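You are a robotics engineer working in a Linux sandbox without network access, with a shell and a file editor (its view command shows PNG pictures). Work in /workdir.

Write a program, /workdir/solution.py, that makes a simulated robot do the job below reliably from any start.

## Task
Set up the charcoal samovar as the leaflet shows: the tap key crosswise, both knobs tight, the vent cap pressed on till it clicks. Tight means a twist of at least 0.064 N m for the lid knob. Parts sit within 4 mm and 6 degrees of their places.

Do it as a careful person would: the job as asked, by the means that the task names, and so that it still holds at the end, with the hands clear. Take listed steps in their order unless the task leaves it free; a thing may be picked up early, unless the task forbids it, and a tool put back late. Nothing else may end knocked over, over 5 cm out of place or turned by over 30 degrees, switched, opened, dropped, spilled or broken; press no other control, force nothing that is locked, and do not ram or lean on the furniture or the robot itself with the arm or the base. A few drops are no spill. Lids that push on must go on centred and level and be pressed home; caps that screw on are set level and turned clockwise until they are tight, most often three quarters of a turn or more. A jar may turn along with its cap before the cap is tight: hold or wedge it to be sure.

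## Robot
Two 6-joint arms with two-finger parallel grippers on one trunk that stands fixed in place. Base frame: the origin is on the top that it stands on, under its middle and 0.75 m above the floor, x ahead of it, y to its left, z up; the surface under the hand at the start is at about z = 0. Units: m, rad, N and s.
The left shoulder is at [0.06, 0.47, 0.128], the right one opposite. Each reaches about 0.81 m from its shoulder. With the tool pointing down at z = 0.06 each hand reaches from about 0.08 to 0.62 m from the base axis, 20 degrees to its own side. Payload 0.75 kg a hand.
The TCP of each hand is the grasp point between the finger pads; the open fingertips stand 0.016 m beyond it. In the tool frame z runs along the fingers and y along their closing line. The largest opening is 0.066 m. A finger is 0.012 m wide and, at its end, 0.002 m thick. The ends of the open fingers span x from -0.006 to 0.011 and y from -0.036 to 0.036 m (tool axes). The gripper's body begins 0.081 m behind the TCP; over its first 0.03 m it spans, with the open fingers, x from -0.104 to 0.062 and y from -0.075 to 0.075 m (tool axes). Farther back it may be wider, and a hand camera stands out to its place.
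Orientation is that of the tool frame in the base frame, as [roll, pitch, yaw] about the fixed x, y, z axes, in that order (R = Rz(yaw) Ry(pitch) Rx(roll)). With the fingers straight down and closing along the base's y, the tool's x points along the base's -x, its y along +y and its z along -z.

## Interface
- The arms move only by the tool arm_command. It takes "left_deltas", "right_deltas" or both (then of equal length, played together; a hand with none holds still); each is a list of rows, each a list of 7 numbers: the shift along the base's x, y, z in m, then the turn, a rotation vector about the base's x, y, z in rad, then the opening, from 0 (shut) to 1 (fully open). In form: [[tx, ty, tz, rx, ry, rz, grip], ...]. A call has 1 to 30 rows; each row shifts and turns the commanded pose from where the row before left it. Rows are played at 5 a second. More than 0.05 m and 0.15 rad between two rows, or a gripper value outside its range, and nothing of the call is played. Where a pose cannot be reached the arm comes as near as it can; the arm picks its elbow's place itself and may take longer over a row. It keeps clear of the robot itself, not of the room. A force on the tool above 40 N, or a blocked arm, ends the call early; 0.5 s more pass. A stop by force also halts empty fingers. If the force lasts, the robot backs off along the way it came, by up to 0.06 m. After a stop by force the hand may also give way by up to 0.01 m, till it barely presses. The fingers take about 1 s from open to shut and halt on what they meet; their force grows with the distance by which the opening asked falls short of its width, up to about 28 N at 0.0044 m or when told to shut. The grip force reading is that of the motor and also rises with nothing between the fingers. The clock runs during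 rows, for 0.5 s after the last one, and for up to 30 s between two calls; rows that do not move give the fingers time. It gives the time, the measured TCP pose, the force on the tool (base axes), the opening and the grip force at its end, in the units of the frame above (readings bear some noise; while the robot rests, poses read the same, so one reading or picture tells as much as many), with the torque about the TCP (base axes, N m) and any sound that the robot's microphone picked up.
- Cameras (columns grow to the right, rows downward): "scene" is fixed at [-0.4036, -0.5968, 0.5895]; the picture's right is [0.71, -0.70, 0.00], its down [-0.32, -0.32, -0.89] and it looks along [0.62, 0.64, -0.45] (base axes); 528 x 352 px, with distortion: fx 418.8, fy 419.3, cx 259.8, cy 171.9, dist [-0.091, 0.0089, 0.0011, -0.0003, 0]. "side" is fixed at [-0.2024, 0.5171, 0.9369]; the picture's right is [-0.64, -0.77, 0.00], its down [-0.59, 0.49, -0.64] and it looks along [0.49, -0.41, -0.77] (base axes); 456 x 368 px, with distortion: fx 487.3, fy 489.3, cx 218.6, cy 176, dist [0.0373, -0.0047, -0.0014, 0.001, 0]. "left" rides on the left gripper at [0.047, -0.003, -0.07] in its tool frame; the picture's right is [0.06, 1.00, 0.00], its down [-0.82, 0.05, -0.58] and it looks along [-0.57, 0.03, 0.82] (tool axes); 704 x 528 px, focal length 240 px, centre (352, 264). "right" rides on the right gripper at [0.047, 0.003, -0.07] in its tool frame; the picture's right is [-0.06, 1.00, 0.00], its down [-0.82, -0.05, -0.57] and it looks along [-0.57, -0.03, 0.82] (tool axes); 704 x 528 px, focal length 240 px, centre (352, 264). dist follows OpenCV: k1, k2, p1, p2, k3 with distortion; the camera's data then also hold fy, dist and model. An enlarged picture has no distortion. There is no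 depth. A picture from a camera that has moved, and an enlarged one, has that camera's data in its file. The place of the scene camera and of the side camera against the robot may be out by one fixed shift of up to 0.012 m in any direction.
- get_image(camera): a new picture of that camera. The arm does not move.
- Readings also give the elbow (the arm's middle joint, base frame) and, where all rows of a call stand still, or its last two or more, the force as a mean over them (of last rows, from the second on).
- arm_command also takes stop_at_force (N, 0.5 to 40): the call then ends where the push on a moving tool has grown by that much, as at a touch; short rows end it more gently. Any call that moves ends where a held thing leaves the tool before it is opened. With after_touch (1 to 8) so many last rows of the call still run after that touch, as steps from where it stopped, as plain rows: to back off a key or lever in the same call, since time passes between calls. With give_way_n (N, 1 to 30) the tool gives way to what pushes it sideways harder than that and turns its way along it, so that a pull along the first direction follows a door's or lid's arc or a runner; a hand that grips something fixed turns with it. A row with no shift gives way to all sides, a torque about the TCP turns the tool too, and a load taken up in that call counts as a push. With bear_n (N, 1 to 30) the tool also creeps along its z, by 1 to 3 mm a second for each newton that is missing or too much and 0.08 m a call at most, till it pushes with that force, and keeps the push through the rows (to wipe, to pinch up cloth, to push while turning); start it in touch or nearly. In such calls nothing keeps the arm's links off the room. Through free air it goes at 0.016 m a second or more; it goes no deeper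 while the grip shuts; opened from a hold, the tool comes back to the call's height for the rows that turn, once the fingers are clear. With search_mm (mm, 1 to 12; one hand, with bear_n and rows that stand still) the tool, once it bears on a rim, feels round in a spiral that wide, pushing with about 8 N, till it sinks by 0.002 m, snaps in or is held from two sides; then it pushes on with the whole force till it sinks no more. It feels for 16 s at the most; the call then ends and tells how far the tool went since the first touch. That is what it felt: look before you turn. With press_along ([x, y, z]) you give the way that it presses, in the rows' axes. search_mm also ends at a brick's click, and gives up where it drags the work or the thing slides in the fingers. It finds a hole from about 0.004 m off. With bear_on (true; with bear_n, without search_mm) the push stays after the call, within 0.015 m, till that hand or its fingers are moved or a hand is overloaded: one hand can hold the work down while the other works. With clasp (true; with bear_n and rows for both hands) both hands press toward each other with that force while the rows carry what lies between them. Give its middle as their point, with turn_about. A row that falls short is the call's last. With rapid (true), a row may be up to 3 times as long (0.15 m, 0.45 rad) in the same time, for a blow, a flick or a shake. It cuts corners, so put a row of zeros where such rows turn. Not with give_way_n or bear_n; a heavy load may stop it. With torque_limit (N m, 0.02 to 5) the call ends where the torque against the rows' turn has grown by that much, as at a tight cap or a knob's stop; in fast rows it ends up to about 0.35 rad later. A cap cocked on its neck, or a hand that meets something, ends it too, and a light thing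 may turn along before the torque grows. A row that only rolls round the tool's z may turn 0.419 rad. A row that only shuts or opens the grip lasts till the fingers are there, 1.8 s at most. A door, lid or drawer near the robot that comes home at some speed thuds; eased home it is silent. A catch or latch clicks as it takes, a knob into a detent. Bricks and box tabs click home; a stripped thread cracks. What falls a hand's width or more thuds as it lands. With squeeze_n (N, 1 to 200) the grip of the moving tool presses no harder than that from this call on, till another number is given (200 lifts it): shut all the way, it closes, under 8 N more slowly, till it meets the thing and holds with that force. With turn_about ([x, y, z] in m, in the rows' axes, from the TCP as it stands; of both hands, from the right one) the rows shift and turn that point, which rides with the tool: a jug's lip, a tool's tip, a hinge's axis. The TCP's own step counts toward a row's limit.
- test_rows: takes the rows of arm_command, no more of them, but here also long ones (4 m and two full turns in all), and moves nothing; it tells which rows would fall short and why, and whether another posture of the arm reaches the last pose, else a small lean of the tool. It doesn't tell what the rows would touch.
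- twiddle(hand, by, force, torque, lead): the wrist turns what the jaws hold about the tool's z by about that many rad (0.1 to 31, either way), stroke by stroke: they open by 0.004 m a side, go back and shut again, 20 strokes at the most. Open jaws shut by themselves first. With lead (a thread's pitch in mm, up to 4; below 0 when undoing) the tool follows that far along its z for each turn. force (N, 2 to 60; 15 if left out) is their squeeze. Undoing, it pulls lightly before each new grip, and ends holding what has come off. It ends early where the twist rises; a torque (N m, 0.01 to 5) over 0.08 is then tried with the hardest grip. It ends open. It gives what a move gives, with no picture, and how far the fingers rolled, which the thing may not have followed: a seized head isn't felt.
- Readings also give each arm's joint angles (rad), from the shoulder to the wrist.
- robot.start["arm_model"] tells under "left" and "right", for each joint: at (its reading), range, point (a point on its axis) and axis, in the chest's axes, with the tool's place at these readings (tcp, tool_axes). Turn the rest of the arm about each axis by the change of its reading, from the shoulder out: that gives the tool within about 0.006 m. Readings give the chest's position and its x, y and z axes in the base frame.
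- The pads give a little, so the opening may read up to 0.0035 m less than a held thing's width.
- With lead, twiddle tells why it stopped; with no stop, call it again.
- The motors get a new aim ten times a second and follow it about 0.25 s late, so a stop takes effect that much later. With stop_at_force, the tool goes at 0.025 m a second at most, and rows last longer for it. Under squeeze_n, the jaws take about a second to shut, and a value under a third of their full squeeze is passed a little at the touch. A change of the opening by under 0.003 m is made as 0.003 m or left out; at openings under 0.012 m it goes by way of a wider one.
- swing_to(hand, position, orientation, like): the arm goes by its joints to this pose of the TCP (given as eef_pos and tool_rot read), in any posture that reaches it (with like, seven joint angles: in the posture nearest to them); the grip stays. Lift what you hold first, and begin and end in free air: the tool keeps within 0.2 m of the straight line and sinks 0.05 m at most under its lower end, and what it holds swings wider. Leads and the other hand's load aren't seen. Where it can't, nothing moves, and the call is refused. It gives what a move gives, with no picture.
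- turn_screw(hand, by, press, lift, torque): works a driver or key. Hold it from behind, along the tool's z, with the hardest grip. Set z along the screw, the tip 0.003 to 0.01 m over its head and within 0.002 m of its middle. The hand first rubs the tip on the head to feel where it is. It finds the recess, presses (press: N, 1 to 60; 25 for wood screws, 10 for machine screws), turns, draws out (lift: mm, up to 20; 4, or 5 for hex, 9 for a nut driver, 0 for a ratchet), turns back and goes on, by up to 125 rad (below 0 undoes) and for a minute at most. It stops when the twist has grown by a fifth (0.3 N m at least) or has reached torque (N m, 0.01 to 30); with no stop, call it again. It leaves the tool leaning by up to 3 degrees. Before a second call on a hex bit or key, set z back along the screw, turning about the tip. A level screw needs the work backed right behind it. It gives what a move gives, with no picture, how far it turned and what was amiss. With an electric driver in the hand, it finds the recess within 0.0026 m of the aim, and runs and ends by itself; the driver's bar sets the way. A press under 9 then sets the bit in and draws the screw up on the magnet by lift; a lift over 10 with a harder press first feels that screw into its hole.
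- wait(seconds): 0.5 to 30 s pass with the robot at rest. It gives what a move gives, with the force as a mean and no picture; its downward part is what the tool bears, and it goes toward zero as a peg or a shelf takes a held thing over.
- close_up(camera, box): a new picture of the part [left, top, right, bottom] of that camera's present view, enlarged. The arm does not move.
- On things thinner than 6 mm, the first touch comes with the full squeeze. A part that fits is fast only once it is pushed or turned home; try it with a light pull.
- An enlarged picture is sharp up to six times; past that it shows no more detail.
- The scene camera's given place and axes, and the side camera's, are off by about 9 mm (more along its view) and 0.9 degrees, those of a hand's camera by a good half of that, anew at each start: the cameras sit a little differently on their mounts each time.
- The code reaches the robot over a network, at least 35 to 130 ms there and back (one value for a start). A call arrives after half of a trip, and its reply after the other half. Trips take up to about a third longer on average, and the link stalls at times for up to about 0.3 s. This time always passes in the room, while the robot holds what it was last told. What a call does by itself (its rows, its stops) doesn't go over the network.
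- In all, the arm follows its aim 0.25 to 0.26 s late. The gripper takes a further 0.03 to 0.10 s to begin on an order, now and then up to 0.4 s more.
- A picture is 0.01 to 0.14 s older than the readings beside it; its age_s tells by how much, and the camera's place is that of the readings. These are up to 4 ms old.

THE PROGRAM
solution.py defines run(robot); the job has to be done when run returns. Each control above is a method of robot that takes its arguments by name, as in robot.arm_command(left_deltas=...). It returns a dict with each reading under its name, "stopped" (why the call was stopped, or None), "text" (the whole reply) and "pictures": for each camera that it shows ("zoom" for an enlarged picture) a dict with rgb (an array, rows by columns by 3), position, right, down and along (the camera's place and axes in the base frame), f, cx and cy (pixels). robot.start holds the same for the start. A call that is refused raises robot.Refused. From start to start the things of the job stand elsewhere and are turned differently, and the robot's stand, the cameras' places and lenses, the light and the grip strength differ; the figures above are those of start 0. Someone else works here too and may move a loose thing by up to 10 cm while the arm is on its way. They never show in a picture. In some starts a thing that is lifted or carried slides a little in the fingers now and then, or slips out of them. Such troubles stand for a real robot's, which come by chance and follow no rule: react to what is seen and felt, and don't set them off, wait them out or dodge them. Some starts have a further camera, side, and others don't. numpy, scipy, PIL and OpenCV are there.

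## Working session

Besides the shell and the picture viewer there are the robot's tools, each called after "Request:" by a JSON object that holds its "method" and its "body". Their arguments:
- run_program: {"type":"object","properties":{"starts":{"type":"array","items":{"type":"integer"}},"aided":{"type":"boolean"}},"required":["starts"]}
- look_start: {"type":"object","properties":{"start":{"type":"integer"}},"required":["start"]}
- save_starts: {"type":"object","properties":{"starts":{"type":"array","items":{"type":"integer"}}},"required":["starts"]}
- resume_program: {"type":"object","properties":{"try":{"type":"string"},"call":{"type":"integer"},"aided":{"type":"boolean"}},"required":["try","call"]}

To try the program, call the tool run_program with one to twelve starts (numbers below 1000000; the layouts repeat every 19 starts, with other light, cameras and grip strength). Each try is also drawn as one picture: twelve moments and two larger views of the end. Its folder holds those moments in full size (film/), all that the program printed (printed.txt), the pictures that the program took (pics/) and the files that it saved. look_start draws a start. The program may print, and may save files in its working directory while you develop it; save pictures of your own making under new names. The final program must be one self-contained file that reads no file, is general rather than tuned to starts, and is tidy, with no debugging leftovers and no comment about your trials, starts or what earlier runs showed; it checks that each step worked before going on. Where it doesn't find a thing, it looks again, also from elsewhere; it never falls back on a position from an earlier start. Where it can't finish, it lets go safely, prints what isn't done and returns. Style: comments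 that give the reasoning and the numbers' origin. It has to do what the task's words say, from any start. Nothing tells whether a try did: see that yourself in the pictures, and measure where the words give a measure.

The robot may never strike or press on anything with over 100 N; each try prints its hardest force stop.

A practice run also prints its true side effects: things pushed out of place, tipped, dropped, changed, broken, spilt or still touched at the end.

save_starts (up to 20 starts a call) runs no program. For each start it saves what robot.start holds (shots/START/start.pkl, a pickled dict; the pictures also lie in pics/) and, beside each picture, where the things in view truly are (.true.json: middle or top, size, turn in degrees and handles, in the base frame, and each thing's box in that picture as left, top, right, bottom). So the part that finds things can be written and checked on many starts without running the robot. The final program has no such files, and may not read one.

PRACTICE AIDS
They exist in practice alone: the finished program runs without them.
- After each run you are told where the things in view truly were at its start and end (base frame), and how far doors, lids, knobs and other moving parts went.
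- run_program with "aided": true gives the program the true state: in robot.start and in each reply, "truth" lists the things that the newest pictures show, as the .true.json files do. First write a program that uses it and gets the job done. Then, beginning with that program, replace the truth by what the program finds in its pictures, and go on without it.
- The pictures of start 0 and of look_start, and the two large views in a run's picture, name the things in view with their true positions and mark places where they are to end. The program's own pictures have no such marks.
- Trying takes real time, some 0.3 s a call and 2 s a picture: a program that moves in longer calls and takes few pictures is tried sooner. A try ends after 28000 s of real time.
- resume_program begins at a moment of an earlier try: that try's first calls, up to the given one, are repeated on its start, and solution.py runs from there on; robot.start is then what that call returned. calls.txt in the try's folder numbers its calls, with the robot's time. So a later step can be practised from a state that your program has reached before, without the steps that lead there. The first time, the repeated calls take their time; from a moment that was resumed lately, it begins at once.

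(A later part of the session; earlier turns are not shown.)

```bash
cd /workdir; cat src/c_shapes.py src/d_parts.py src/f_world.py
```

```text
# ---------------------------------------------------------------- shapes (their sizes in mm)

def spread(a, b, spacing):
    """Points along the straight pieces from a[i] to b[i], and the piece of each."""
    counts = np.ceil(np.linalg.norm(b - a, axis=1) / spacing).astype(int)
    piece = np.repeat(np.arange(len(a)), counts)
    share = (np.arange(len(piece)) - (np.cumsum(counts) - counts)[piece] + 0.5) / counts[piece]
    return a[piece] + share[:, None] * (b - a)[piece], piece


def around(r, angle, z):
    return np.stack(np.broadcast_arrays(r * np.cos(angle), r * np.sin(angle), z), -1)


def within(points, centre, radius):
    return (points - centre) ** 2 @ np.ones(3) < radius ** 2


class Turned:
    """A solid of revolution: radius, height, radius, height ... from below, outward and up."""

    def __init__(self, outline, at=np.eye(4), rims=True):
        self.at, self.back = at, inv(at)
        self.outline = outline = np.reshape(outline, (-1, 2)) * MM
        self.normals = unit((np.roll(outline, -1, 0) - outline)[:, ::-1] * [1, -1])
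        self.rims = rims
        middle = [0, (outline[:, 1].min() + outline[:, 1].max()) / 2]
        self.centre = apply(at, [0, *middle])
        self.radius = np.linalg.norm(outline - middle, axis=1).max()
        # The signed distance over the half section, as a table.
        self.cell = max(0.12 * MM, self.radius / 500)
        self.corner = np.array([0, outline[:, 1].min() - 0.02])
        self.last = ((outline.max(0) + 0.02 - self.corner) / self.cell).astype(int)
        filled = cv2.fillPoly(np.zeros(self.last[::-1] + 1, np.uint8),
                              [np.rint((outline - self.corner) / self.cell).astype(np.int32)], 1)
        self.table = self.cell * (cv2.distanceTransform(1 - filled, cv2.DIST_L2, 0)
                                  - cv2.distanceTransform(filled, cv2.DIST_L2, 0))

    def placed(self, T):
        twin = copy.copy(self)
        twin.at, twin.back, twin.centre = T @ self.at, inv(T @ self.at), apply(T, self.centre)
        return twin

    def distance(self, points):
        p = apply(self.back, points)
        r, z = np.hypot(p[..., 0], p[..., 1]) / self.cell, (p[..., 2] - self.corner[1]) / self.cell
        column, row = np.minimum(r, self.last[0]), np.clip(z, 0, self.last[1])
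        return (self.table[(row + 0.5).astype(int), (column + 0.5).astype(int)]
                + np.hypot(r - column, z - row) * self.cell)

    def circles(self, outline, spacing):
        angle, ring = spread(np.zeros((len(outline), 1)), 2 * np.pi * outline[:, :1], spacing)
        return angle[:, 0] / outline[ring, 0], ring

    def skin(self, spacing):
        outline = np.vstack([self.outline, spread(self.outline, np.roll(self.outline, -1, 0), spacing)[0]])
        angle, ring = self.circles(outline, spacing)
        return apply(self.at, around(outline[ring, 0], angle, outline[ring, 1]))

    def pieces(self):
        """Sets of points whose convex hulls together cover the solid."""
        rings = apply(self.at, around(self.outline[:, :1], np.arange(16) * np.pi / 8, self.outline[:, 1:]))
        return np.hstack([rings, np.roll(rings, -1, 0)])[self.normals[:, 0] > 0]

    def edges(self, eye, spacing):
        """Points and directions of the creases, and of the outline as seen from the eye."""
        eye, outline, normals = apply(self.back, eye), self.outline, self.normals
        away, bearing = np.hypot(*eye[:2]) + 1e-9, np.arctan2(eye[1], eye[0])
        angle, ring = self.circles(outline, spacing)
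        sight = np.c_[away * np.cos(angle - bearing), np.full(len(ring), eye[2])] - outline[ring]
        facing = [(sight * n).sum(1) > 0 for n in (normals[ring], normals[ring - 1])]
        crease = (normals[ring] * normals[ring - 1]).sum(1) < np.cos(35 * DEG)
        keep = ((facing[0] != facing[1]) | (crease & facing[0])) & self.rims
        points = [around(outline[ring, 0], angle, outline[ring, 1])[keep]]
        ways = [around(1, angle + np.pi / 2, 0)[keep]]
        # A cone's outline is the two lines along which the line of sight grazes it.
        place, side = spread(outline, np.roll(outline, -1, 0), spacing)
        n = normals[side]
        cosine = ((place * n).sum(1) - n[:, 1] * eye[2]) / (n[:, 0] * away + 1e-12)
        keep = (abs(cosine) < 1) & (place[:, 0] > 0)
        for sign in (-1, 1):
            angle = bearing + sign * np.arccos(cosine[keep])
            points.append(around(place[keep, 0], angle, place[keep, 1]))
            ways.append(around(-n[keep, 1], angle, n[keep, 0]))
        return apply(self.at, np.vstack(points)), np.vstack(ways) @ self.at[:3, :3].T


class Hull:
    """The convex solid round some corners."""

    def __init__(self, corners):
        corners = np.array(corners, float) * MM
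        hull = ConvexHull(corners)
        self.planes = np.unique(hull.equations.round(6), axis=0)
        self.centre = (corners.min(0) + corners.max(0)) / 2
        self.radius = np.linalg.norm(corners - self.centre, axis=1).max()
        ends = [np.delete(hull.simplices[face], k)
                for face, k in itertools.product(range(len(hull.simplices)), range(3))
                if face < hull.neighbors[face, k]
                and hull.equations[face, :3] @ hull.equations[hull.neighbors[face, k], :3] < 0.98]
        self.ends = corners[np.transpose(ends)]

    def distance(self, points):
        return (self.planes[:, :3] @ points.reshape(-1, 3).T + self.planes[:, 3:]).max(0).reshape(points.shape[:-1])

    def skin(self, spacing):
        return np.vstack([spread(*self.ends, spacing)[0], np.unique(np.vstack(self.ends), axis=0)])

    def pieces(self):
        return [self.skin(0.02)]

    def edges(self, eye, spacing):
        points, piece = spread(*self.ends, spacing)
        return points, unit(self.ends[1] - self.ends[0])[piece]


def block(x, y, z):
    return Hull(list(itertools.product(x, y, z)))


def pipe(radius, *course):
    """Round bars from each point of the course to the next."""
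    course = np.array(course, float)
    return [Turned([0, 0, radius, 0, radius, length, 0, length], shift(a * MM) @ aligning(UP, b - a), False)
            for a, b, length in zip(course, course[1:], np.linalg.norm(np.diff(course, axis=0), axis=1))]


class Thing:
    """Some solids with a pose. Its z is its axis, from its underside up."""

    def __init__(self, name, solids, colour=None, tilts=(0,), grips=(), symmetry=15):
        self.name, self.solids, self.pose = name, solids, np.eye(4)
        self.colour = colour
        self.tilts = np.array(tilts) * DEG  # at which it can lie on a table
        self.grips = grips                  # height and width (mm), and the bearings that are allowed
        self.symmetry = symmetry            # it looks the same after a turn of so many degrees
        self.round, self.skins = len(solids) == 1, {}
        self.rough = False                  # only its place is known, not how it lies
        self.centre = max(solids, key=lambda solid: solid.radius).centre
        self.radius = max(np.linalg.norm(s.centre - self.centre) + s.radius for s in solids)

    def at(self, pose, name=None, rough=False):
        twin = copy.copy(self)
        twin.pose, twin.name, twin.rough = pose, name or self.name, rough
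        return twin

    def joined(self, part):
        """The thing with a part made fast on it as it stands."""
        solids = self.solids + [solid.placed(inv(self.pose) @ part.pose) for solid in part.solids]
        return Thing(self.name, solids, self.colour, self.tilts / DEG, self.grips, self.symmetry).at(self.pose)

    @property
    def middle(self):
        return apply(self.pose, self.centre)

    def skin(self, spacing):
        if spacing not in self.skins:
            self.skins[spacing] = np.vstack([solid.skin(spacing) for solid in self.solids])
        return self.skins[spacing]

    def distance(self, points, limit=0.06):
        """Signed distances of some points from the thing, as far as they are below the limit."""
        if self.rough:
            return np.minimum(np.linalg.norm(points - self.middle, axis=1) - self.radius, limit)
        result = np.full(len(points), limit)
        near = np.flatnonzero(within(points, self.middle, self.radius + limit))
        local = apply(inv(self.pose), points[near])
        for solid in self.solids if len(near) else []:
            close = within(local, solid.centre, solid.radius + limit)
            result[near[close]] = np.minimum(result[near[close]], solid.distance(local[close]))
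        return result

    def hides(self, points, eye, margin=-0.3 * MM):
        """Which of the points does the thing, grown by the margin, hide from the eye?"""
        back = inv(self.pose)
        points, eye = apply(back, points), apply(back, eye)
        length = np.linalg.norm(eye - points, axis=1)
        way = (eye - points) / length[:, None]
        hidden = np.zeros(len(points), bool)
        for solid in self.solids:
            nearest = ((solid.centre - points) * way).sum(1)
            chord = (solid.radius + max(margin, 0)) ** 2 - ((solid.centre - points) ** 2).sum(1) + nearest ** 2
            chord = np.sqrt(np.maximum(chord, 0))
            rays = np.flatnonzero(~hidden & (chord > 0) & (nearest + chord > 0) & (nearest - chord < length))
            if len(rays):
                first = np.maximum(nearest - chord, 0.6 * MM)[rays, None]
                last = np.minimum(nearest + chord, length - 0.02)[rays, None]
                steps = np.linspace(0, 1, int(min(solid.radius / MM + 8, 48))) ** 1.5
                along = (first + (last - first) * steps)[..., None] * way[rays, None]
                hidden[rays] = (solid.distance(points[rays, None] + along) < margin).any(1)
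        return hidden


# ---------------------------------------------------------------- the parts and the robot
# All sizes were measured in close-ups from the calibrated hand cameras. In the finished samovar
# every part stands upright with its frame parallel to the samovar's, whose tap points along -x.

STUD = 0.054    # the studs stand this far to either side of the chimney,
VENT = 0.0513   # the vent this far toward the tap,
SOCKET = 0.120  # and the tap's socket this far out

BRASS, RED, BLACK = range(3)

BOARD_HALF = np.array([0.15, 0.31])
BOARD = Thing("board", [block(*np.outer(BOARD_HALF / MM, (-1, 1)), (-8, 0))])
STAND = Thing("key stand", [Turned([7.5, 0, 19, 0, 19, 24.5, 18, 25.5, 7.5, 25.5], shift(-0.095, 0.125, 0))])
SAMOVAR = Thing("samovar", [
    Turned([0, 12, 46.5, 12, 31.4, 28, 31.4, 52, 34, 58, 49, 67, 63, 78, 70.5, 86, 75, 92, 75, 93.5,
            76.3, 95, 75, 96.5, 75, 162.5, 76.3, 164, 75, 165.5, 75, 169.5, 70.8, 177, 71.5, 178, 71.5, 187,
            66.3, 187, 66.3, 179.5, 71, 168, 71, 100, 50, 70, 21.7, 70, 21.7, 233, 20.5, 234, 18, 234,
            18, 100, 0, 100]),
    Turned([0, 85, 9, 85, 11.8, 89, 11.8, 117, 8.6, 117, 7.3, 115.5, 7.3, 92, 0, 92], shift(-SOCKET, 0, 0)),
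    block((-51, 51), (-51, 51), (9, 14)),
    *[bar for x in (-45, 45) for y in (-45, 45) for bar in pipe(9, (x, y, 0), (x, y, 9))],
    *pipe(7, (-73, 0, 103), (-109, 0, 103)), *pipe(5, (-130, 0, 103), (-147, 0, 99), (-153, 0, 79)),
    *[bar for side in (-1, 1) for bar in pipe(8, (-30, 104 * side, 152), (30, 104 * side, 152))],
    *[bar for side in (-1, 1) for x in (-25, 25) for bar in pipe(3, (x, 70 * side, 152), (x, 98 * side, 152))]],
    BRASS)
HANDLE = Thing("handle", pipe(8, (0, 0, 0), (0, 0, 60)), grips=[(30, 16, None)])
KEY = Thing("tap key", [
    Turned([0, 0, 7, 0, 7, 23, 11, 23, 11, 27, 0, 27]),
    Hull([(x, side * y, z) for x in (-2.75, 2.75) for side in (-1, 1)
          for y, z in ((5, 27), (18, 43), (14, 55), (0, 61))])], 
    BRASS, (0, 103), [(46, 5.5, (90, 270)), (43, 36, (0, 180))], 180)
LID = Thing("ring lid", [
    Turned([23, 8, 62, 8, 62, 0, 65, 0, 65, 8, 73.9, 8, 73.9, 9.4, 72.3, 11, 69, 11, 68, 11.7, 67, 11, 37, 11,
            36, 11.7, 35, 11, 27.9, 11, 27.9, 27.8, 27, 28.7, 23, 28.7]),
    *[Turned([0, 11, 2.5, 11, 2.5, 20.4, 1.4, 21.6, 0, 21.6], shift(0, y, 0)) for y in (STUD, -STUD)],
    Turned([0, 11, 4, 11, 4, 18.9, 2.6, 20.3, 0, 20.3], shift(-VENT, 0, 0))], 
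    BRASS, (0, 7), [(22, 55.8, None)], 360)
KNOB = Thing("knob", [Turned([3.6, 0, 8, 0, 8, 12.9, 12.5, 16.6, 12.5, 27.4, 5.8, 32.1, 0, 32.1, 0, 14, 3.2, 14])],
             BLACK, (0, 79, 92, 105, 180), [(23, 25, None)])
CAP = Thing("vent cap", [Turned([5.3, 0, 8.45, 0, 8.45, 14.7, 3.1, 18, 3.5, 21, 2.7, 22, 0, 22, 0, 12, 4.4, 12,
                                 4.4, 0.7])], BRASS, (0, 78, 90, 102), [(10, 16.9, None)])
CROWN = Thing("crown", [Turned([22.8, 0, 27.3, 0, 27.3, 27, 31, 29, 31, 38.9, 28.7, 38.9, 27.8, 38, 27.8, 32, 22.8, 32])],
              BRASS, (0, 14, 85, 180), [(34, 62, None), (16, 54.6, None)])
POT = Thing("teapot", [
    Turned([0, 0, 25.6, 0, 25.6, 6.4, 35, 11.5, 41.5, 19, 45, 33, 43, 45.5, 37.4, 56.5, 26.9, 64.5, 26.9, 75,
            23, 75, 23, 60, 0, 60]),
    *pipe(3.4, (0, -34.5, 53.5), (0, -60.6, 59), (0, -70.7, 43), (0, -59, 24.2), (0, -41, 23)),
    *pipe(5.5, (0, 40, 28.7), (0, 56.3, 35.2), (0, 62, 54.5), (0, 71.3, 65.7))],
    RED, (0, 12), [(71.5, 53.8, None)], 360)
POT_LID = Thing("teapot lid", [
    Turned([0, 0, 21.8, 0, 21.8, 6.7, 28.2, 6.7, 28.2, 9.2, 18, 14.3, 6, 16.3, 9, 20.4, 9, 28.6, 5.5, 31, 0, 31])],
    RED, (0, 18, 132), [(25, 18, None)])

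# One finger from its pad's plane outward, and the rest of the hand, in the tool frame.
FINGER = Thing("finger", [Hull([(x, y, z) for z, xs, ys in (
    (16, (-3.5, 8.5), (0, 2)), (0, (-8, 12), (0, 9)), (-25, (-18, 21), (3, 22)), (-45, (-27, 30), (4, 26)),
    (-70, (-20, 22), (4, 24))) for x in xs for y in ys])])
FINGERS = (FINGER, Thing("finger", [Hull(np.vstack(FINGER.solids[0].ends) / MM * [1, -1, 1])]))
PALM = Thing("palm", [block((-35, 25), (-75, 75), (-95, -70)), block((-110, 0), (-27, 27), (-138, -88)),
                      block((30, 62), (-22, 22), (-100, -74)), block((-35, 35), (-35, 35), (-215, -95))])
LINK = Thing("arm", pipe(32, (0, 0, -320), (0, 0, 20)))  # upper arm or forearm, back from its far joint
ARM_FOOT = Thing("arm foot", [Turned([0, -128, 105, -128, 105, -50, 60, -40, 60, 35, 0, 35])])
TRUNK = Thing("trunk", [Turned([0, 0, 45, 0, 45, 45, 35, 95, 0, 95]), *pipe(20, (0, 0, 60), (-200, 0, 710))])


def arm_things(arm, q, gap):
    """The arm as things that block a way or a view, fingers first."""
    elbow, wrist, tool = arm.base(arm.errors) @ arm.chain(q + arm.errors[:6])
    return [FINGERS[0].at(tool @ shift(0, gap / 2, 0)), FINGERS[1].at(tool @ shift(0, -gap / 2, 0)),
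            PALM.at(tool), LINK.at(wrist), LINK.at(elbow)]


# ---------------------------------------------------------------- keeping clear of things

class World:
    """Where things are, as last seen, and ways for an arm between them."""

    ROOM = 0.019  # kept free on the way: a moving arm strays from its line by up to half of this
    FAR = 0.025   # greater distances aren't worked out
    FINGER_POINTS = [finger.skin(4 * MM) for finger in FINGERS]
    PALM_POINTS = PALM.skin(14 * MM)

    def __init__(self, arms):
        self.arms = arms
        self.things = {}
        self.floor = 0.0
        self.random = np.random.default_rng(0)

    def scene(self, *without):
        """All that stands about or is held, except the things with these names."""
        held = [arm.held.at(arm.tool() @ arm.held.pose) for arm in self.arms if arm.held]
        return [thing for thing in [*self.things.values(), *held] if thing.name not in without]

    def imagine(self, *things):
        """The world as it would be with these things there."""
        twin = copy.copy(self)
        twin.things = {**self.things, **{thing.name: thing for thing in things}}
        return twin

    def blinds(self, *without):
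        """All that can block a view of the other things."""
        return self.scene("board", *without) + [TRUNK] + [ARM_FOOT.at(shift(a.shoulder)) for a in self.arms]

    def clearance(self, arm, qs, gap=None, held=None, without=(), alone=False):
        """For each posture, how far the arm and what it holds stay from everything else."""
        qs = np.atleast_2d(qs)
        result = np.full(len(qs), -1.0)
        valid = np.flatnonzero(np.isfinite(qs).all(1))
        for first in range(0, len(valid), 200):
            some = valid[first:first + 200]
            result[some] = self.room(arm, qs[some], arm.gap if gap is None else gap, held, without, alone)
        return result

    def room(self, arm, qs, gap, held, without, alone):
        elbow, wrist, tool = (arm.base(arm.errors) @ T for T in arm.chain(qs + arm.errors[:6]))
        fine = [self.FINGER_POINTS[0] + [0, gap / 2, 0], self.FINGER_POINTS[1] - [0, gap / 2, 0]]
        if held:
            fine.append(apply(held.pose, held.skin(max(4 * MM, held.radius / 8))))
        local = np.vstack([*fine, self.PALM_POINTS])
        hand = local @ tool[:, :3, :3].transpose(0, 2, 1) + tool[:, None, :3, 3]
        elbow, wrist = elbow[:, None, :3, 3], wrist[:, None, :3, 3]
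        share = np.linspace(0, 1, 10)[:, None]
        links = np.hstack([elbow + share * (wrist - elbow), elbow + 0.45 * share * (arm.shoulder - elbow)])
        other = self.arms[arm is self.arms[0]]
        obstacles = [(thing, 0) for thing in self.scene(*without, arm.held and arm.held.name)]
        obstacles += [(TRUNK, 0.01)] + [(ARM_FOOT.at(shift(a.shoulder)), 0.01) for a in self.arms]
        if not alone:
            obstacles += [(thing, 0.02) for thing in arm_things(other, other.q, other.gap)]
        least = np.full(len(qs), self.FAR)
        # Fingers are drawn exactly, the palm only by its edges and the links by their axes.
        count = len(local) - len(self.PALM_POINTS)
        for points, pad in ((hand[:, :count], 0), (hand[:, count:], 0.008), (links, 0.045)):
            flat = points.reshape(-1, 3)
            low, high = flat.T.copy().min(1), flat.T.copy().max(1)
            room = flat[:, 2] - self.floor
            for thing, extra in obstacles:
                limit = self.FAR + pad + extra
                if np.linalg.norm(np.clip(thing.middle, low, high) - thing.middle) < thing.radius + limit:
                    room = np.minimum(room, thing.distance(flat, limit) - extra)
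            least = np.minimum(least, room.reshape(len(qs), -1).min(1) - pad)
        # The camera's bracket can swing into the arm's own forearm.
        palm, forearm = hand[:, local[:, 0] < -0.05] - wrist, unit(elbow - wrist)
        along = np.maximum((palm * forearm).sum(2, keepdims=True), 0.06)
        own = np.linalg.norm(palm - along * forearm, axis=2).min(1)
        return np.where(own > 0.04, least, -1.0)

    def route(self, arm, goal):
        """Corners of a clear joint-space way to the goal: straight, over the top, or by a search."""
        ends = np.array([arm.q, goal])
        tight = self.clearance(arm, ends, held=arm.held) - 1.5 * MM
        upright = np.cos(30 * DEG)  # the teapot isn't tipped further than this

        def clear(a, b):
            qs = np.linspace(a, b, int(abs(b - a) @ [45, 45, 40, 15, 18, 9]) + 2)
            # Near a tight end the way need only grow roomier.
            need = (tight + 0.04 * np.linalg.norm(qs[:, None] - ends, axis=2)).min(1).clip(max=self.ROOM)
            if arm.held and arm.held.name == POT.name and (arm.tool(qs) @ arm.held.pose)[:, 2, 2].min() < upright:
                return False
            return all((self.clearance(arm, qs[k::3], held=arm.held) >= need[k::3]).all() for k in range(3))

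        def shortened(path):
            for last in range(len(path) - 1, 1, -1):
                if clear(path[0], path[last]):
                    return [path[last]] + shortened(path[last:])
            return [path[1]] + shortened(path[1:]) if len(path) > 1 else []

        if clear(*ends):
            return [goal]
        for height in (0.12, 0.2, 0.3, 0.36, 0.42):
            raised = [arm.solve(shift(0, 0, max(height - T[2, 3], 0)) @ T) for T in arm.tool(ends)]
            path = [ends[0], *[q for q in raised if np.isfinite(q).all()], goal]
            if all(clear(a, b) for a, b in zip(path, path[1:])):
                return shortened(path)
        trees = [[[ends[0]]], [[goal]]]  # each branch is a whole way from its root
        for attempt in range(600):
            grown, far = trees[attempt % 2], trees[1 - attempt % 2]
            q = self.random.normal(ends[0] + self.random.random() * (goal - ends[0]), 0.5).clip(arm.low, arm.high)
            branch = min(grown, key=lambda way: np.linalg.norm(way[-1] - q))
            q = branch[-1] + (q - branch[-1]) * min(1, self.random.uniform(0.1, 0.6) / np.linalg.norm(q - branch[-1]))
            if clear(branch[-1], q):
                grown.append(branch + [q])
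                meets = min(far, key=lambda way: np.linalg.norm(way[-1] - q))
                if clear(q, meets[-1]):
                    path = grown[-1] + meets[::-1]
                    return shortened(path[::-1] if attempt % 2 else path)
        raise Trouble(f"the {arm.name} arm has no clear way")
```

```bash
cd /workdir; cat src/h_plans.py src/i_hands.py
```

```text
# ---------------------------------------------------------------- choosing grasps

LIFT = 0.035  # a part first goes straight up by this much: the key's stem clears its stand


class Seat:
    """Where a part belongs: on which thing, and where in that thing's frame.

    The last depth of the way down leads it in. All parts stand parallel to the samovar.
    """

    def __init__(self, base, offset, depth):
        self.base, self.offset, self.depth = base, offset, depth
        self.rise = depth + 0.012

    def pose(self, world):
        samovar = world.things[SAMOVAR.name].pose
        return shift(apply(world.things[self.base].pose, self.offset) - samovar[:3, 3]) @ samovar


class Grasps:
    """All ways to hold a part with the closing line across its axis.

    Each is the tool's pose in the part's frame. Those of one group differ only by a turn of the
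    part that leaves it looking the same, so a part taken with one may be set down with another.
    """

    def __init__(self, part):
        self.part, rows = part, []
        bearings = np.arange(0, 360, 15)
        for grip, (height, width, allowed) in enumerate(part.grips):
            fingers = np.vstack([points + [0, side * width * MM / 2, 0]
                                 for points, side in zip(World.FINGER_POINTS, (1, -1))])
            # The pads' middle line is 2.5 mm off the TCP. Deep grips are firmer, shallow ones reach lower.
            # The key rocks in its second grip, by the blade's corners.
            for lean, depth, bearing in itertools.product(range(-105, 106, 5), (7, 10, 13), allowed or bearings):
                pose = (about(2, bearing * DEG) @ shift(0, 0, height * MM) @ about(1, lean * DEG) @ DOWN
                        @ shift(-2.5 * MM, 0, -depth * MM))
                if part.at(inv(pose)).distance(fingers).min() > -0.6 * MM:
                    rows.append((pose, width * MM, abs(lean) / 45 + (depth - 7) / 8 + 4 * (part.name == KEY.name) * grip,
                                 hash((grip, lean, depth, bearing % part.symmetry))))
        self.poses, self.widths, self.costs, self.groups = map(np.array, zip(*rows))


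class Station:
    """A place where an arm takes a part or sets it down, and what each grasp costs there."""

    BACK = 0.035  # the hand comes and goes along its fingers by this much

    def __init__(self, world, arm, grasps, pose, rise):
        self.world, self.arm, self.grasps, self.pose = world, arm, grasps, pose
        self.rise = rise  # the part goes up or comes down by this much
        tools = pose @ grasps.poses
        self.qs = arm.solve(np.array([tools, tools @ shift(0, 0, -0.01), tools @ shift(0, 0, -self.BACK),
                                      shift(0, 0, rise) @ tools]))
        self.rough = np.where(abs(self.qs - self.qs[0]).max((0, 2)) < 0.7, arm.strain(self.qs).max(0), np.inf)
        self.known = {}

    def best(self, members):
        """The least cost among these grasps of one group, the grasp, and the gap to open to."""
        members = members[np.isfinite(self.rough[members])]
        key = self.grasps.groups[members[0]]
            self.known[key] = self.weigh(members)

    def weigh(self, members):
        world, arm, part = self.world, self.arm, self.grasps.part
        width, options = self.grasps.widths[members[0]], []
        about_it = world.imagine(part.at(self.pose))
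        for gap in sorted({min(FULL_GAP, width + extra) for extra in (0.008, 0.016, 0.03)}):
            room = about_it.clearance(arm, self.qs[:3, members].reshape(-1, 6), gap, alone=True).reshape(3, -1)
            free = (room > [[1.2 * MM], [1.5 * MM], [1.5 * MM]]).all(0)
            members, room = members[free], room[:, free]
            options += zip(self.rough[members] + tightness(room).sum(0), members, itertools.repeat(gap))
            if not len(members):
                break
        for cost, k, gap in sorted(options)[:6]:
            held = part.at(inv(self.grasps.poses[k]))
            if not self.rise or world.clearance(arm, self.qs[3, k], width, held, [part.name], True)[0] > 4 * MM:
                return cost, k, gap
        return np.inf, None, None


def tightness(room):
    return 3 * MM / (room + 1 * MM)


class Move:
    """One carry of a part: the arm, the part in the tool frame, where it goes, the gaps at both ends."""

    def __init__(self, cost, start, end, taken, put):
        grasps = start.grasps
        self.cost, self.arm, self.width = cost, start.arm, grasps.widths[taken[1]]
        self.grasp = grasps.poses[taken[1]]
        self.goal = end.pose @ grasps.poses[put[1]] @ inv(self.grasp)
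        self.origin, self.lift, self.gaps = start.pose, start.rise, (taken[2], put[2])


def best_move(starts, ends):
    """The cheapest carry from one station to the other (given for each arm), or None."""
    best = None
    for start, end in zip(starts, ends):
        grasps = start.grasps
        groups = [np.flatnonzero(grasps.groups == group) for group in np.intersect1d(
            *[grasps.groups[np.isfinite(station.rough)] for station in (start, end)])]
        bounds = [grasps.costs[g[0]] + start.rough[g].min() + end.rough[g].min()
                  + 5 * tightness(min(0.012, (FULL_GAP - grasps.widths[g[0]]) / 2)) for g in groups]
        found, (new, known) = 0, sorted((start, end), key=lambda station: len(station.known))
        for k in np.argsort(bounds):
            if best and (bounds[k] > best.cost or found > 12):
                break
            if any(np.isinf(station.best(groups[k])[0]) for station in (known, new)):
                continue
            taken, put = start.best(groups[k]), end.best(groups[k])
            cost = grasps.costs[groups[k][0]] + taken[0] + put[0]
            found += 1
            if cost < (best.cost if best else np.inf):
                best = Move(cost, start, end, taken, put)
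    return best


def plan(world, part, goal, rise):
    """The next carry on the part's way to its goal, and whether it gets it there.

    If no grasp fits both ends, the part is first stood, or laid another way round, on a free spot of the board.
    """
    grasps = Grasps(part)

    def stations(pose, rise):
        return [Station(world, arm, grasps, pose, rise) for arm in world.arms]

    starts, ends = stations(part.pose, max(LIFT, rise)), stations(goal, rise)
    move = best_move(starts, ends)
    if move:
        return move, True
    board, options, skin = world.things[BOARD.name], [], part.skin(part.radius / 6)
    for tries in range(120):
        lie = part.pose if tries % 2 and tilt_of(part.pose) > 60 * DEG else np.eye(4)
        lie = about(2, world.random.uniform(-np.pi, np.pi)) @ shift(-apply(lie, part.centre)) @ lie
        points = apply(lie, skin)
        foot = abs(points[points[:, 2] < points[:, 2].min() + 3 * MM, :2]).max(0)
        spot = board.pose @ shift(*world.random.uniform(-1, 1, 2) * (BOARD_HALF - foot - 0.015), -points[:, 2].min()) @ lie
        if min(thing.distance(apply(spot, skin)).min() for thing in world.blinds(part.name)) > 0.025:
            there = stations(spot, LIFT)
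            move = best_move(starts, there)
            onward = move and best_move(there, ends)
            if onward:
                options.append((move.cost + onward.cost + 3 * np.linalg.norm(spot[:3, 3] - part.middle), move))
            if len(options) == 4:
                break
    if not options:
        raise Trouble(f"no grasp takes the {part.name} to its place")
    return min(options, key=lambda option: option[0])[1], False


def plumb(arm, point):
    """Joint angles that put the TCP at a point, pointing down as steeply as the arm's reach allows."""
    toward = unit((arm.shoulder - point) * [1, 1, 0])
    for lean in np.arange(0, 25, 0.5) * DEG:
        q = arm.solve(shift(point) @ turn(lean * np.cross(UP, toward)) @ about(2, np.arctan2(-toward[1], -toward[0])) @ DOWN)
        if q[2] > arm.low[2] + 0.1:
            return q
    raise Trouble(f"the {arm.name} arm can't reach there from above")


def handle_grasp(world, arm):
    """The arm's grasp of the samovar by the nearer handle, and its gap. It leaves the room above the lid free."""
    place = shift(-0.03, 0.104 * np.sign(arm.shoulder[1]), 0.152) @ about(1, np.pi / 2)
    grasps, pose = Grasps(HANDLE), world.things["samovar"].pose @ place
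    station = Station(world, arm, grasps, pose, 0)
    station.rough += 5 * np.linalg.norm((place @ grasps.poses)[:, :3, 2] - [0, -np.sign(place[1, 3]), -0.4], axis=1)
    _, k, gap = station.weigh(np.argsort(station.rough)[:min(300, np.isfinite(station.rough).sum())])
    if k is None:
        raise Trouble(f"the {arm.name} hand has no room at the samovar's handle")
    return place @ grasps.poses[k], gap


def stroke_range(world, arm, knob):
    """The widest range of the wrist's roll in which fingers round the knob pass the chimney and all else."""
    rolls = np.arange(-2.6, 2.61, 0.1)
    qs = np.c_[np.tile(plumb(arm, apply(knob.pose, [0, 0, 0.03]))[:5], (len(rolls), 1)), rolls]
    free = world.clearance(arm, qs, 0.031, without=[knob.name]) > 3.5 * MM
    runs = [run for run in np.split(rolls[free], np.flatnonzero(np.diff(rolls[free]) > 0.15) + 1) if len(run) > 7]
    if not runs:
        raise Trouble(f"the {arm.name} hand has no room to turn the {knob.name}")
    return max(runs, key=lambda run: len(run) - 3 * abs(run.mean()))[[0, -1]]


# ---------------------------------------------------------------- taking and setting down

class Hands:
    """Takes parts, sets them down, screws and presses them, all by sight."""

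    def __init__(self, body, world, eyes):
        self.body, self.world, self.eyes = body, world, eyes
        self.move = None  # the latest that was begun

    def reach(self, arm, pose):
        """Go to a tool pose by a clear way."""
        q = arm.solve(pose)
        if not np.isfinite(q).all():
            raise Trouble(f"the {arm.name} arm can't reach there")
        self.eyes.go(arm, q)

    def sight(self, arm, part):
        """The part as this arm's own camera sees it from close by: what is left of the arm's errors drops out."""
        view = self.eyes.picture(arm, framed([part]))
        others = self.world.blinds(part.name)
        seen = fit(part, [view], others, (3, 2, 1), doubt=(0.7 * MM, 0.5 * DEG, 0.5 * DEG))
        log(' sight', part.name, between(part.pose, seen.pose) * 1e3, agreement(seen, [view], others).mean())
        if agreement(seen, [view], others).mean() < 0.35:
            keep([view], [seen])
            raise Trouble(f"the {part.name} is no longer where it was")
        return seen

    def clasp(self, arm, part, grasp, gap):
        """Close the fingers on a part. Returns it, with its pose in the tool frame."""
        body, back = self.body, shift(0, 0, -Station.BACK)
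        body.grip(arm, gap)
        self.reach(arm, part.pose @ grasp @ back)
        body.settle(arm, part.pose @ grasp @ back)
        part = self.sight(arm, part)
        if not body.glide(arm, part.pose @ grasp):
            raise Trouble(f"the fingers met something on their way to the {part.name}")
        body.settle(arm, part.pose @ grasp)
        log(' at', between(arm.tool(), part.pose @ grasp) * 1e3)
        held = inv(arm.tool()) @ part.pose
        body.grip(arm, 0)
        log(' gap', arm.gap * 1e3)
        return part.at(shift(0, -apply(held, part.centre)[1], 0) @ held)  # the jaws centre it

    def withdraw(self, arm, gap):
        """Open the fingers and draw them back."""
        if arm.held:
            self.world.things[arm.held.name] = arm.held.at(arm.tool() @ arm.held.pose)
            arm.held = None
        self.body.grip(arm, gap)
        self.body.glide(arm, arm.tool() @ shift(0, 0, -Station.BACK), last=5 * MM)

    def take(self, part, move):
        arm, self.move, self.body.clicked = move.arm, move, False
        self.eyes.park(self.body.other(arm))
        held = self.clasp(arm, part, move.grasp, move.gaps[0])
        if not -5 * MM < arm.gap - move.width < 2 * MM:
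            raise Trouble(f"the {part.name} wasn't gripped")
        arm.held = held
        del self.world.things[part.name]

    def measure(self, arm, seat, rises):
        """See, with both hands' cameras, how the part sits in the fingers and where its seat is."""
        other, held = self.body.other(arm), arm.held
        if not self.holds():
            raise Trouble(f"the {held.name} has slipped out of the fingers")
        # If it has slid, it has likely swung about the line between the pads.
        pads = shift(2.5 * MM, 0, 8 * MM)
        guesses = [held.at(arm.tool() @ pads @ about(1, swing * DEG) @ inv(pads) @ held.pose)
                   for swing in (0, -12, 12, -24, 24, -36, 36)]
        shown = [guesses[0], held.at(seat.pose(self.world))]
        own = self.eyes.picture(arm, framed(shown))
        views = [own] + self.eyes.look(shown, rises, [other], [own])
        self.eyes.park(other)
        seen, merit = self.eyes.locate(guesses, seat.base, views)
        if merit < 0.4:
            raise Trouble(f"the {held.name} isn't in the hand as it should be")
        arm.held = seen.at(inv(arm.tool()) @ seen.pose)

    def put(self, move, seat):
        """Set the held part down in its seat, and let go only once it is seen to be well on its way in."""
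        body, world, arm = self.body, self.world, move.arm
        spin = inv(seat.pose(world)) @ move.goal

        def tool(height):
            goal = shift(0, 0, height) @ seat.pose(world) @ spin
            if arm.held.round:  # how it is spun in the hand doesn't matter
                goal = goal @ about(2, yaw_of(move.grasp @ arm.held.pose))
            return goal @ inv(arm.held.pose)

        self.reach(arm, tool(seat.rise))
        for _ in range(3):
            body.settle(arm, tool(seat.depth + 0.007), arm.held.pose, within=1 * MM)
            self.measure(arm, seat, (20, 20))
            body.settle(arm, tool(seat.depth + 0.004), arm.held.pose)
            log(' hover', between(arm.tool() @ arm.held.pose, tool(seat.depth + 0.004) @ arm.held.pose) * 1e3)
            try:
                # It ends just short of the seat: pushing on the parts below would shift them.
                there = body.glide(arm, tool(0.5 * MM), arm.held.pose, stride=3 * MM)
                log(' down', there, between(arm.tool() @ arm.held.pose, tool(0) @ arm.held.pose) * 1e3)
                self.measure(arm, seat, (20,))
                miss = inv(seat.pose(world) @ spin) @ arm.tool() @ arm.held.pose
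                off = spin[:3, :3] @ miss[:3, 3]
                log(' miss', off * 1e3, tilt_of(miss) / DEG)
                if off[2] < max(seat.depth - 8 * MM, 4 * MM) and np.hypot(*off[:2]) < 5 * MM:
                    return self.withdraw(arm, move.gaps[1])
            finally:
                if self.holds():
                    height = tool(seat.depth + 0.007)[2, 3] - arm.tool()[2, 3]
                    body.glide(arm, shift(0, 0, height) @ arm.tool(), arm.held.pose, stride=4 * MM)
        raise Trouble(f"the {arm.held.name} doesn't go in")

    def holds(self):
        return self.move and self.move.arm.held and self.move.arm.gap > 0.3 * self.move.width

    def let_go(self):
        """After a mishap: set what is held down where it came from, and get both hands clear."""
        body, world, move = self.body, self.world, self.move
        if self.holds():
            arm, tool = move.arm, move.origin @ move.grasp
            tool = shift(move.origin[:3, 3] - (tool @ arm.held.pose)[:3, 3]) @ tool
            self.reach(arm, shift(0, 0, move.lift) @ tool)
            body.settle(arm, shift(0, 0, move.lift) @ tool, arm.held.pose)
            body.glide(arm, tool, arm.held.pose, stride=3 * MM)
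            self.withdraw(arm, move.gaps[0])
        for arm in body.arms:
            if arm.held:  # it has slipped out, and will have fallen about straight down
                lost, arm.held = arm.held.at(arm.tool() @ arm.held.pose), None
                fall = lost.middle[2] - world.floor - lost.centre[2] - 0.008
                world.things[lost.name] = lost.at(shift(0, 0, -fall) @ lost.pose, rough=True)
            if world.clearance(arm, arm.q, alone=True)[0] < 0.008:
                self.withdraw(arm, arm.gap + 0.012)

    def carry(self, part, move, seat):
        arm = move.arm
        self.take(part, move)
        if not self.body.glide(arm, shift(0, 0, move.lift) @ arm.tool(), arm.held.pose, last=6 * MM):
            raise Trouble(f"the {part.name} doesn't come up")
        self.put(move, seat)

    def swivel(self, part, angle):
        """Turn a part about its axis where it stands."""
        grasps = Grasps(part)
        move = best_move(*[[Station(self.world, arm, grasps, part.pose @ about(2, a), 0) for arm in self.body.arms]
                           for a in (0, angle)])
        if not move:
            raise Trouble(f"no grasp turns the {part.name}")
        arm = move.arm
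        log('swivel', arm.name, move.cost, 'lean', np.arccos(-move.grasp[2, 2]) / DEG, np.array(move.gaps) * 1e3)
        self.take(part, move)
        try:
            self.body.glide(arm, arm.tool() @ arm.held.pose @ about(2, angle) @ inv(arm.held.pose), arm.held.pose, last=1 * MM)
        finally:
            self.withdraw(arm, move.gaps[0])

    @contextlib.contextmanager
    def steadied(self, part):
        """While one hand holds the samovar's handle, the other, nearer to the part, may work on it.

        The samovar is light and tall: 1.5 N sideways at its lid tip it over.
        """
        body, worker = self.body, self.eyes.nearer(part.middle)
        holder = body.other(worker)
        self.eyes.park(worker)
        grasp, gap = handle_grasp(self.world, holder)
        try:
            self.clasp(holder, self.world.things[SAMOVAR.name], grasp, gap)
            if not 0.011 < holder.gap < 0.019:
                raise Trouble("the samovar's handle wasn't gripped")
            yield worker
        finally:
            if np.linalg.norm(worker.tool()[:3, 3] - part.middle) < 0.045:
                if worker.gap > 0.004:
                    body.grip(worker, 0.036)
                q = np.r_[plumb(worker, worker.tool()[:3, 3] + 0.028 * UP)[:5], worker.q[5]]
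                body.glide(worker, worker.tool(q), last=5 * MM)
            if self.world.clearance(holder, holder.q, alone=True)[0] < 0.015:
                self.withdraw(holder, gap)

    def hover(self, arm, part, height, roll):
        """Point the open hand down at a part on the lid from above. Returns the joint angles that
        put the TCP at this height over its underside."""
        def posture(part, height):
            return np.r_[plumb(arm, apply(part.pose, [0, 0, height]))[:5], roll]

        self.body.grip(arm, 0.04)
        self.eyes.go(arm, posture(part, height + 0.025))
        self.body.settle(arm, arm.tool(posture(part, height + 0.025)))
        return posture(self.sight(arm, part), height)

    def screw(self, knob):
        """Turn a knob that stands on its stud till it is tight."""
        body = self.body

        def stroke(first, last, pace, twist):
            body.grip(arm, 0.031)
            body.roll(arm, first, 0.28)
            body.settle(arm, arm.tool(np.r_[q[:5], first]), within=1 * MM)
            if not 0.02 < body.grip(arm, 0) < 0.027:
                raise Trouble(f"the {knob.name} isn't between the fingers")
            at = between(arm.tool(q), arm.tool())[:3] * 1e3
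            body.bear(arm, 10)  # more than the shoulder's friction hides, so that the lid isn't lifted
            stopped = body.roll(arm, last, pace, torque_limit=twist)
            log('  stroke', body.robot.n, arm.q[5] - first, body.reply[arm.name + '_ft_torque'][2], bool(stopped), at, between(arm.tool(q), arm.tool())[:3] * 1e3, tilt_of(arm.tool() @ DOWN) / DEG, arm.gap * 1e3)
            if not stopped:
                body.bear(arm, -10)
            return stopped

        with self.steadied(knob) as arm:
            low, high = stroke_range(self.world, arm, knob)
            middle = (low + high) / 2
            q = self.hover(arm, knob, 0.031, middle)
            body.glide(arm, arm.tool(q))
            # The knob runs freely for four turns. Its twist rises over the last half radian, to 0.1 N m,
            # and then it stops dead; the pads slip at 0.2 N m, before the thread comes to harm.
            turned = 0
            while not (stroke(low, high, 0.1, 0.05) and stroke(middle - 0.3, middle + 0.3, 0.025, 0.12)):
                turned += high - low
                if turned > 45:
                    raise Trouble(f"the {knob.name} doesn't get tight")

    def press(self, cap):
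        """Press the cap, which stands on the vent, with the shut fingertips till it clicks."""
        body = self.body
        with self.steadied(cap) as arm:
            q = self.hover(arm, cap, 0.022 + 0.016, plumb(arm, cap.middle)[5])
            touch = arm.tool(q) @ shift(-2.5 * MM, 0, 0)
            body.grip(arm, 0)
            body.glide(arm, touch @ shift(0, 0, -3 * MM))
            body.settle(arm, touch @ shift(0, 0, -3 * MM))
            body.glide(arm, touch)
            force = 0
            # Fingers that sink further than the cap can have slid off it.
            while not body.clicked and force < 30 and touch[2, 3] - arm.tool()[2, 3] < 0.008:
                body.bear(arm, 3)
                force += 3
                log('  press', force, between(touch, arm.tool())[:3] * 1e3, np.array(body.reply[arm.name + '_mean force']))
            body.bear(arm, -force)
        if not body.clicked:
            raise Trouble("the vent cap doesn't click")
```

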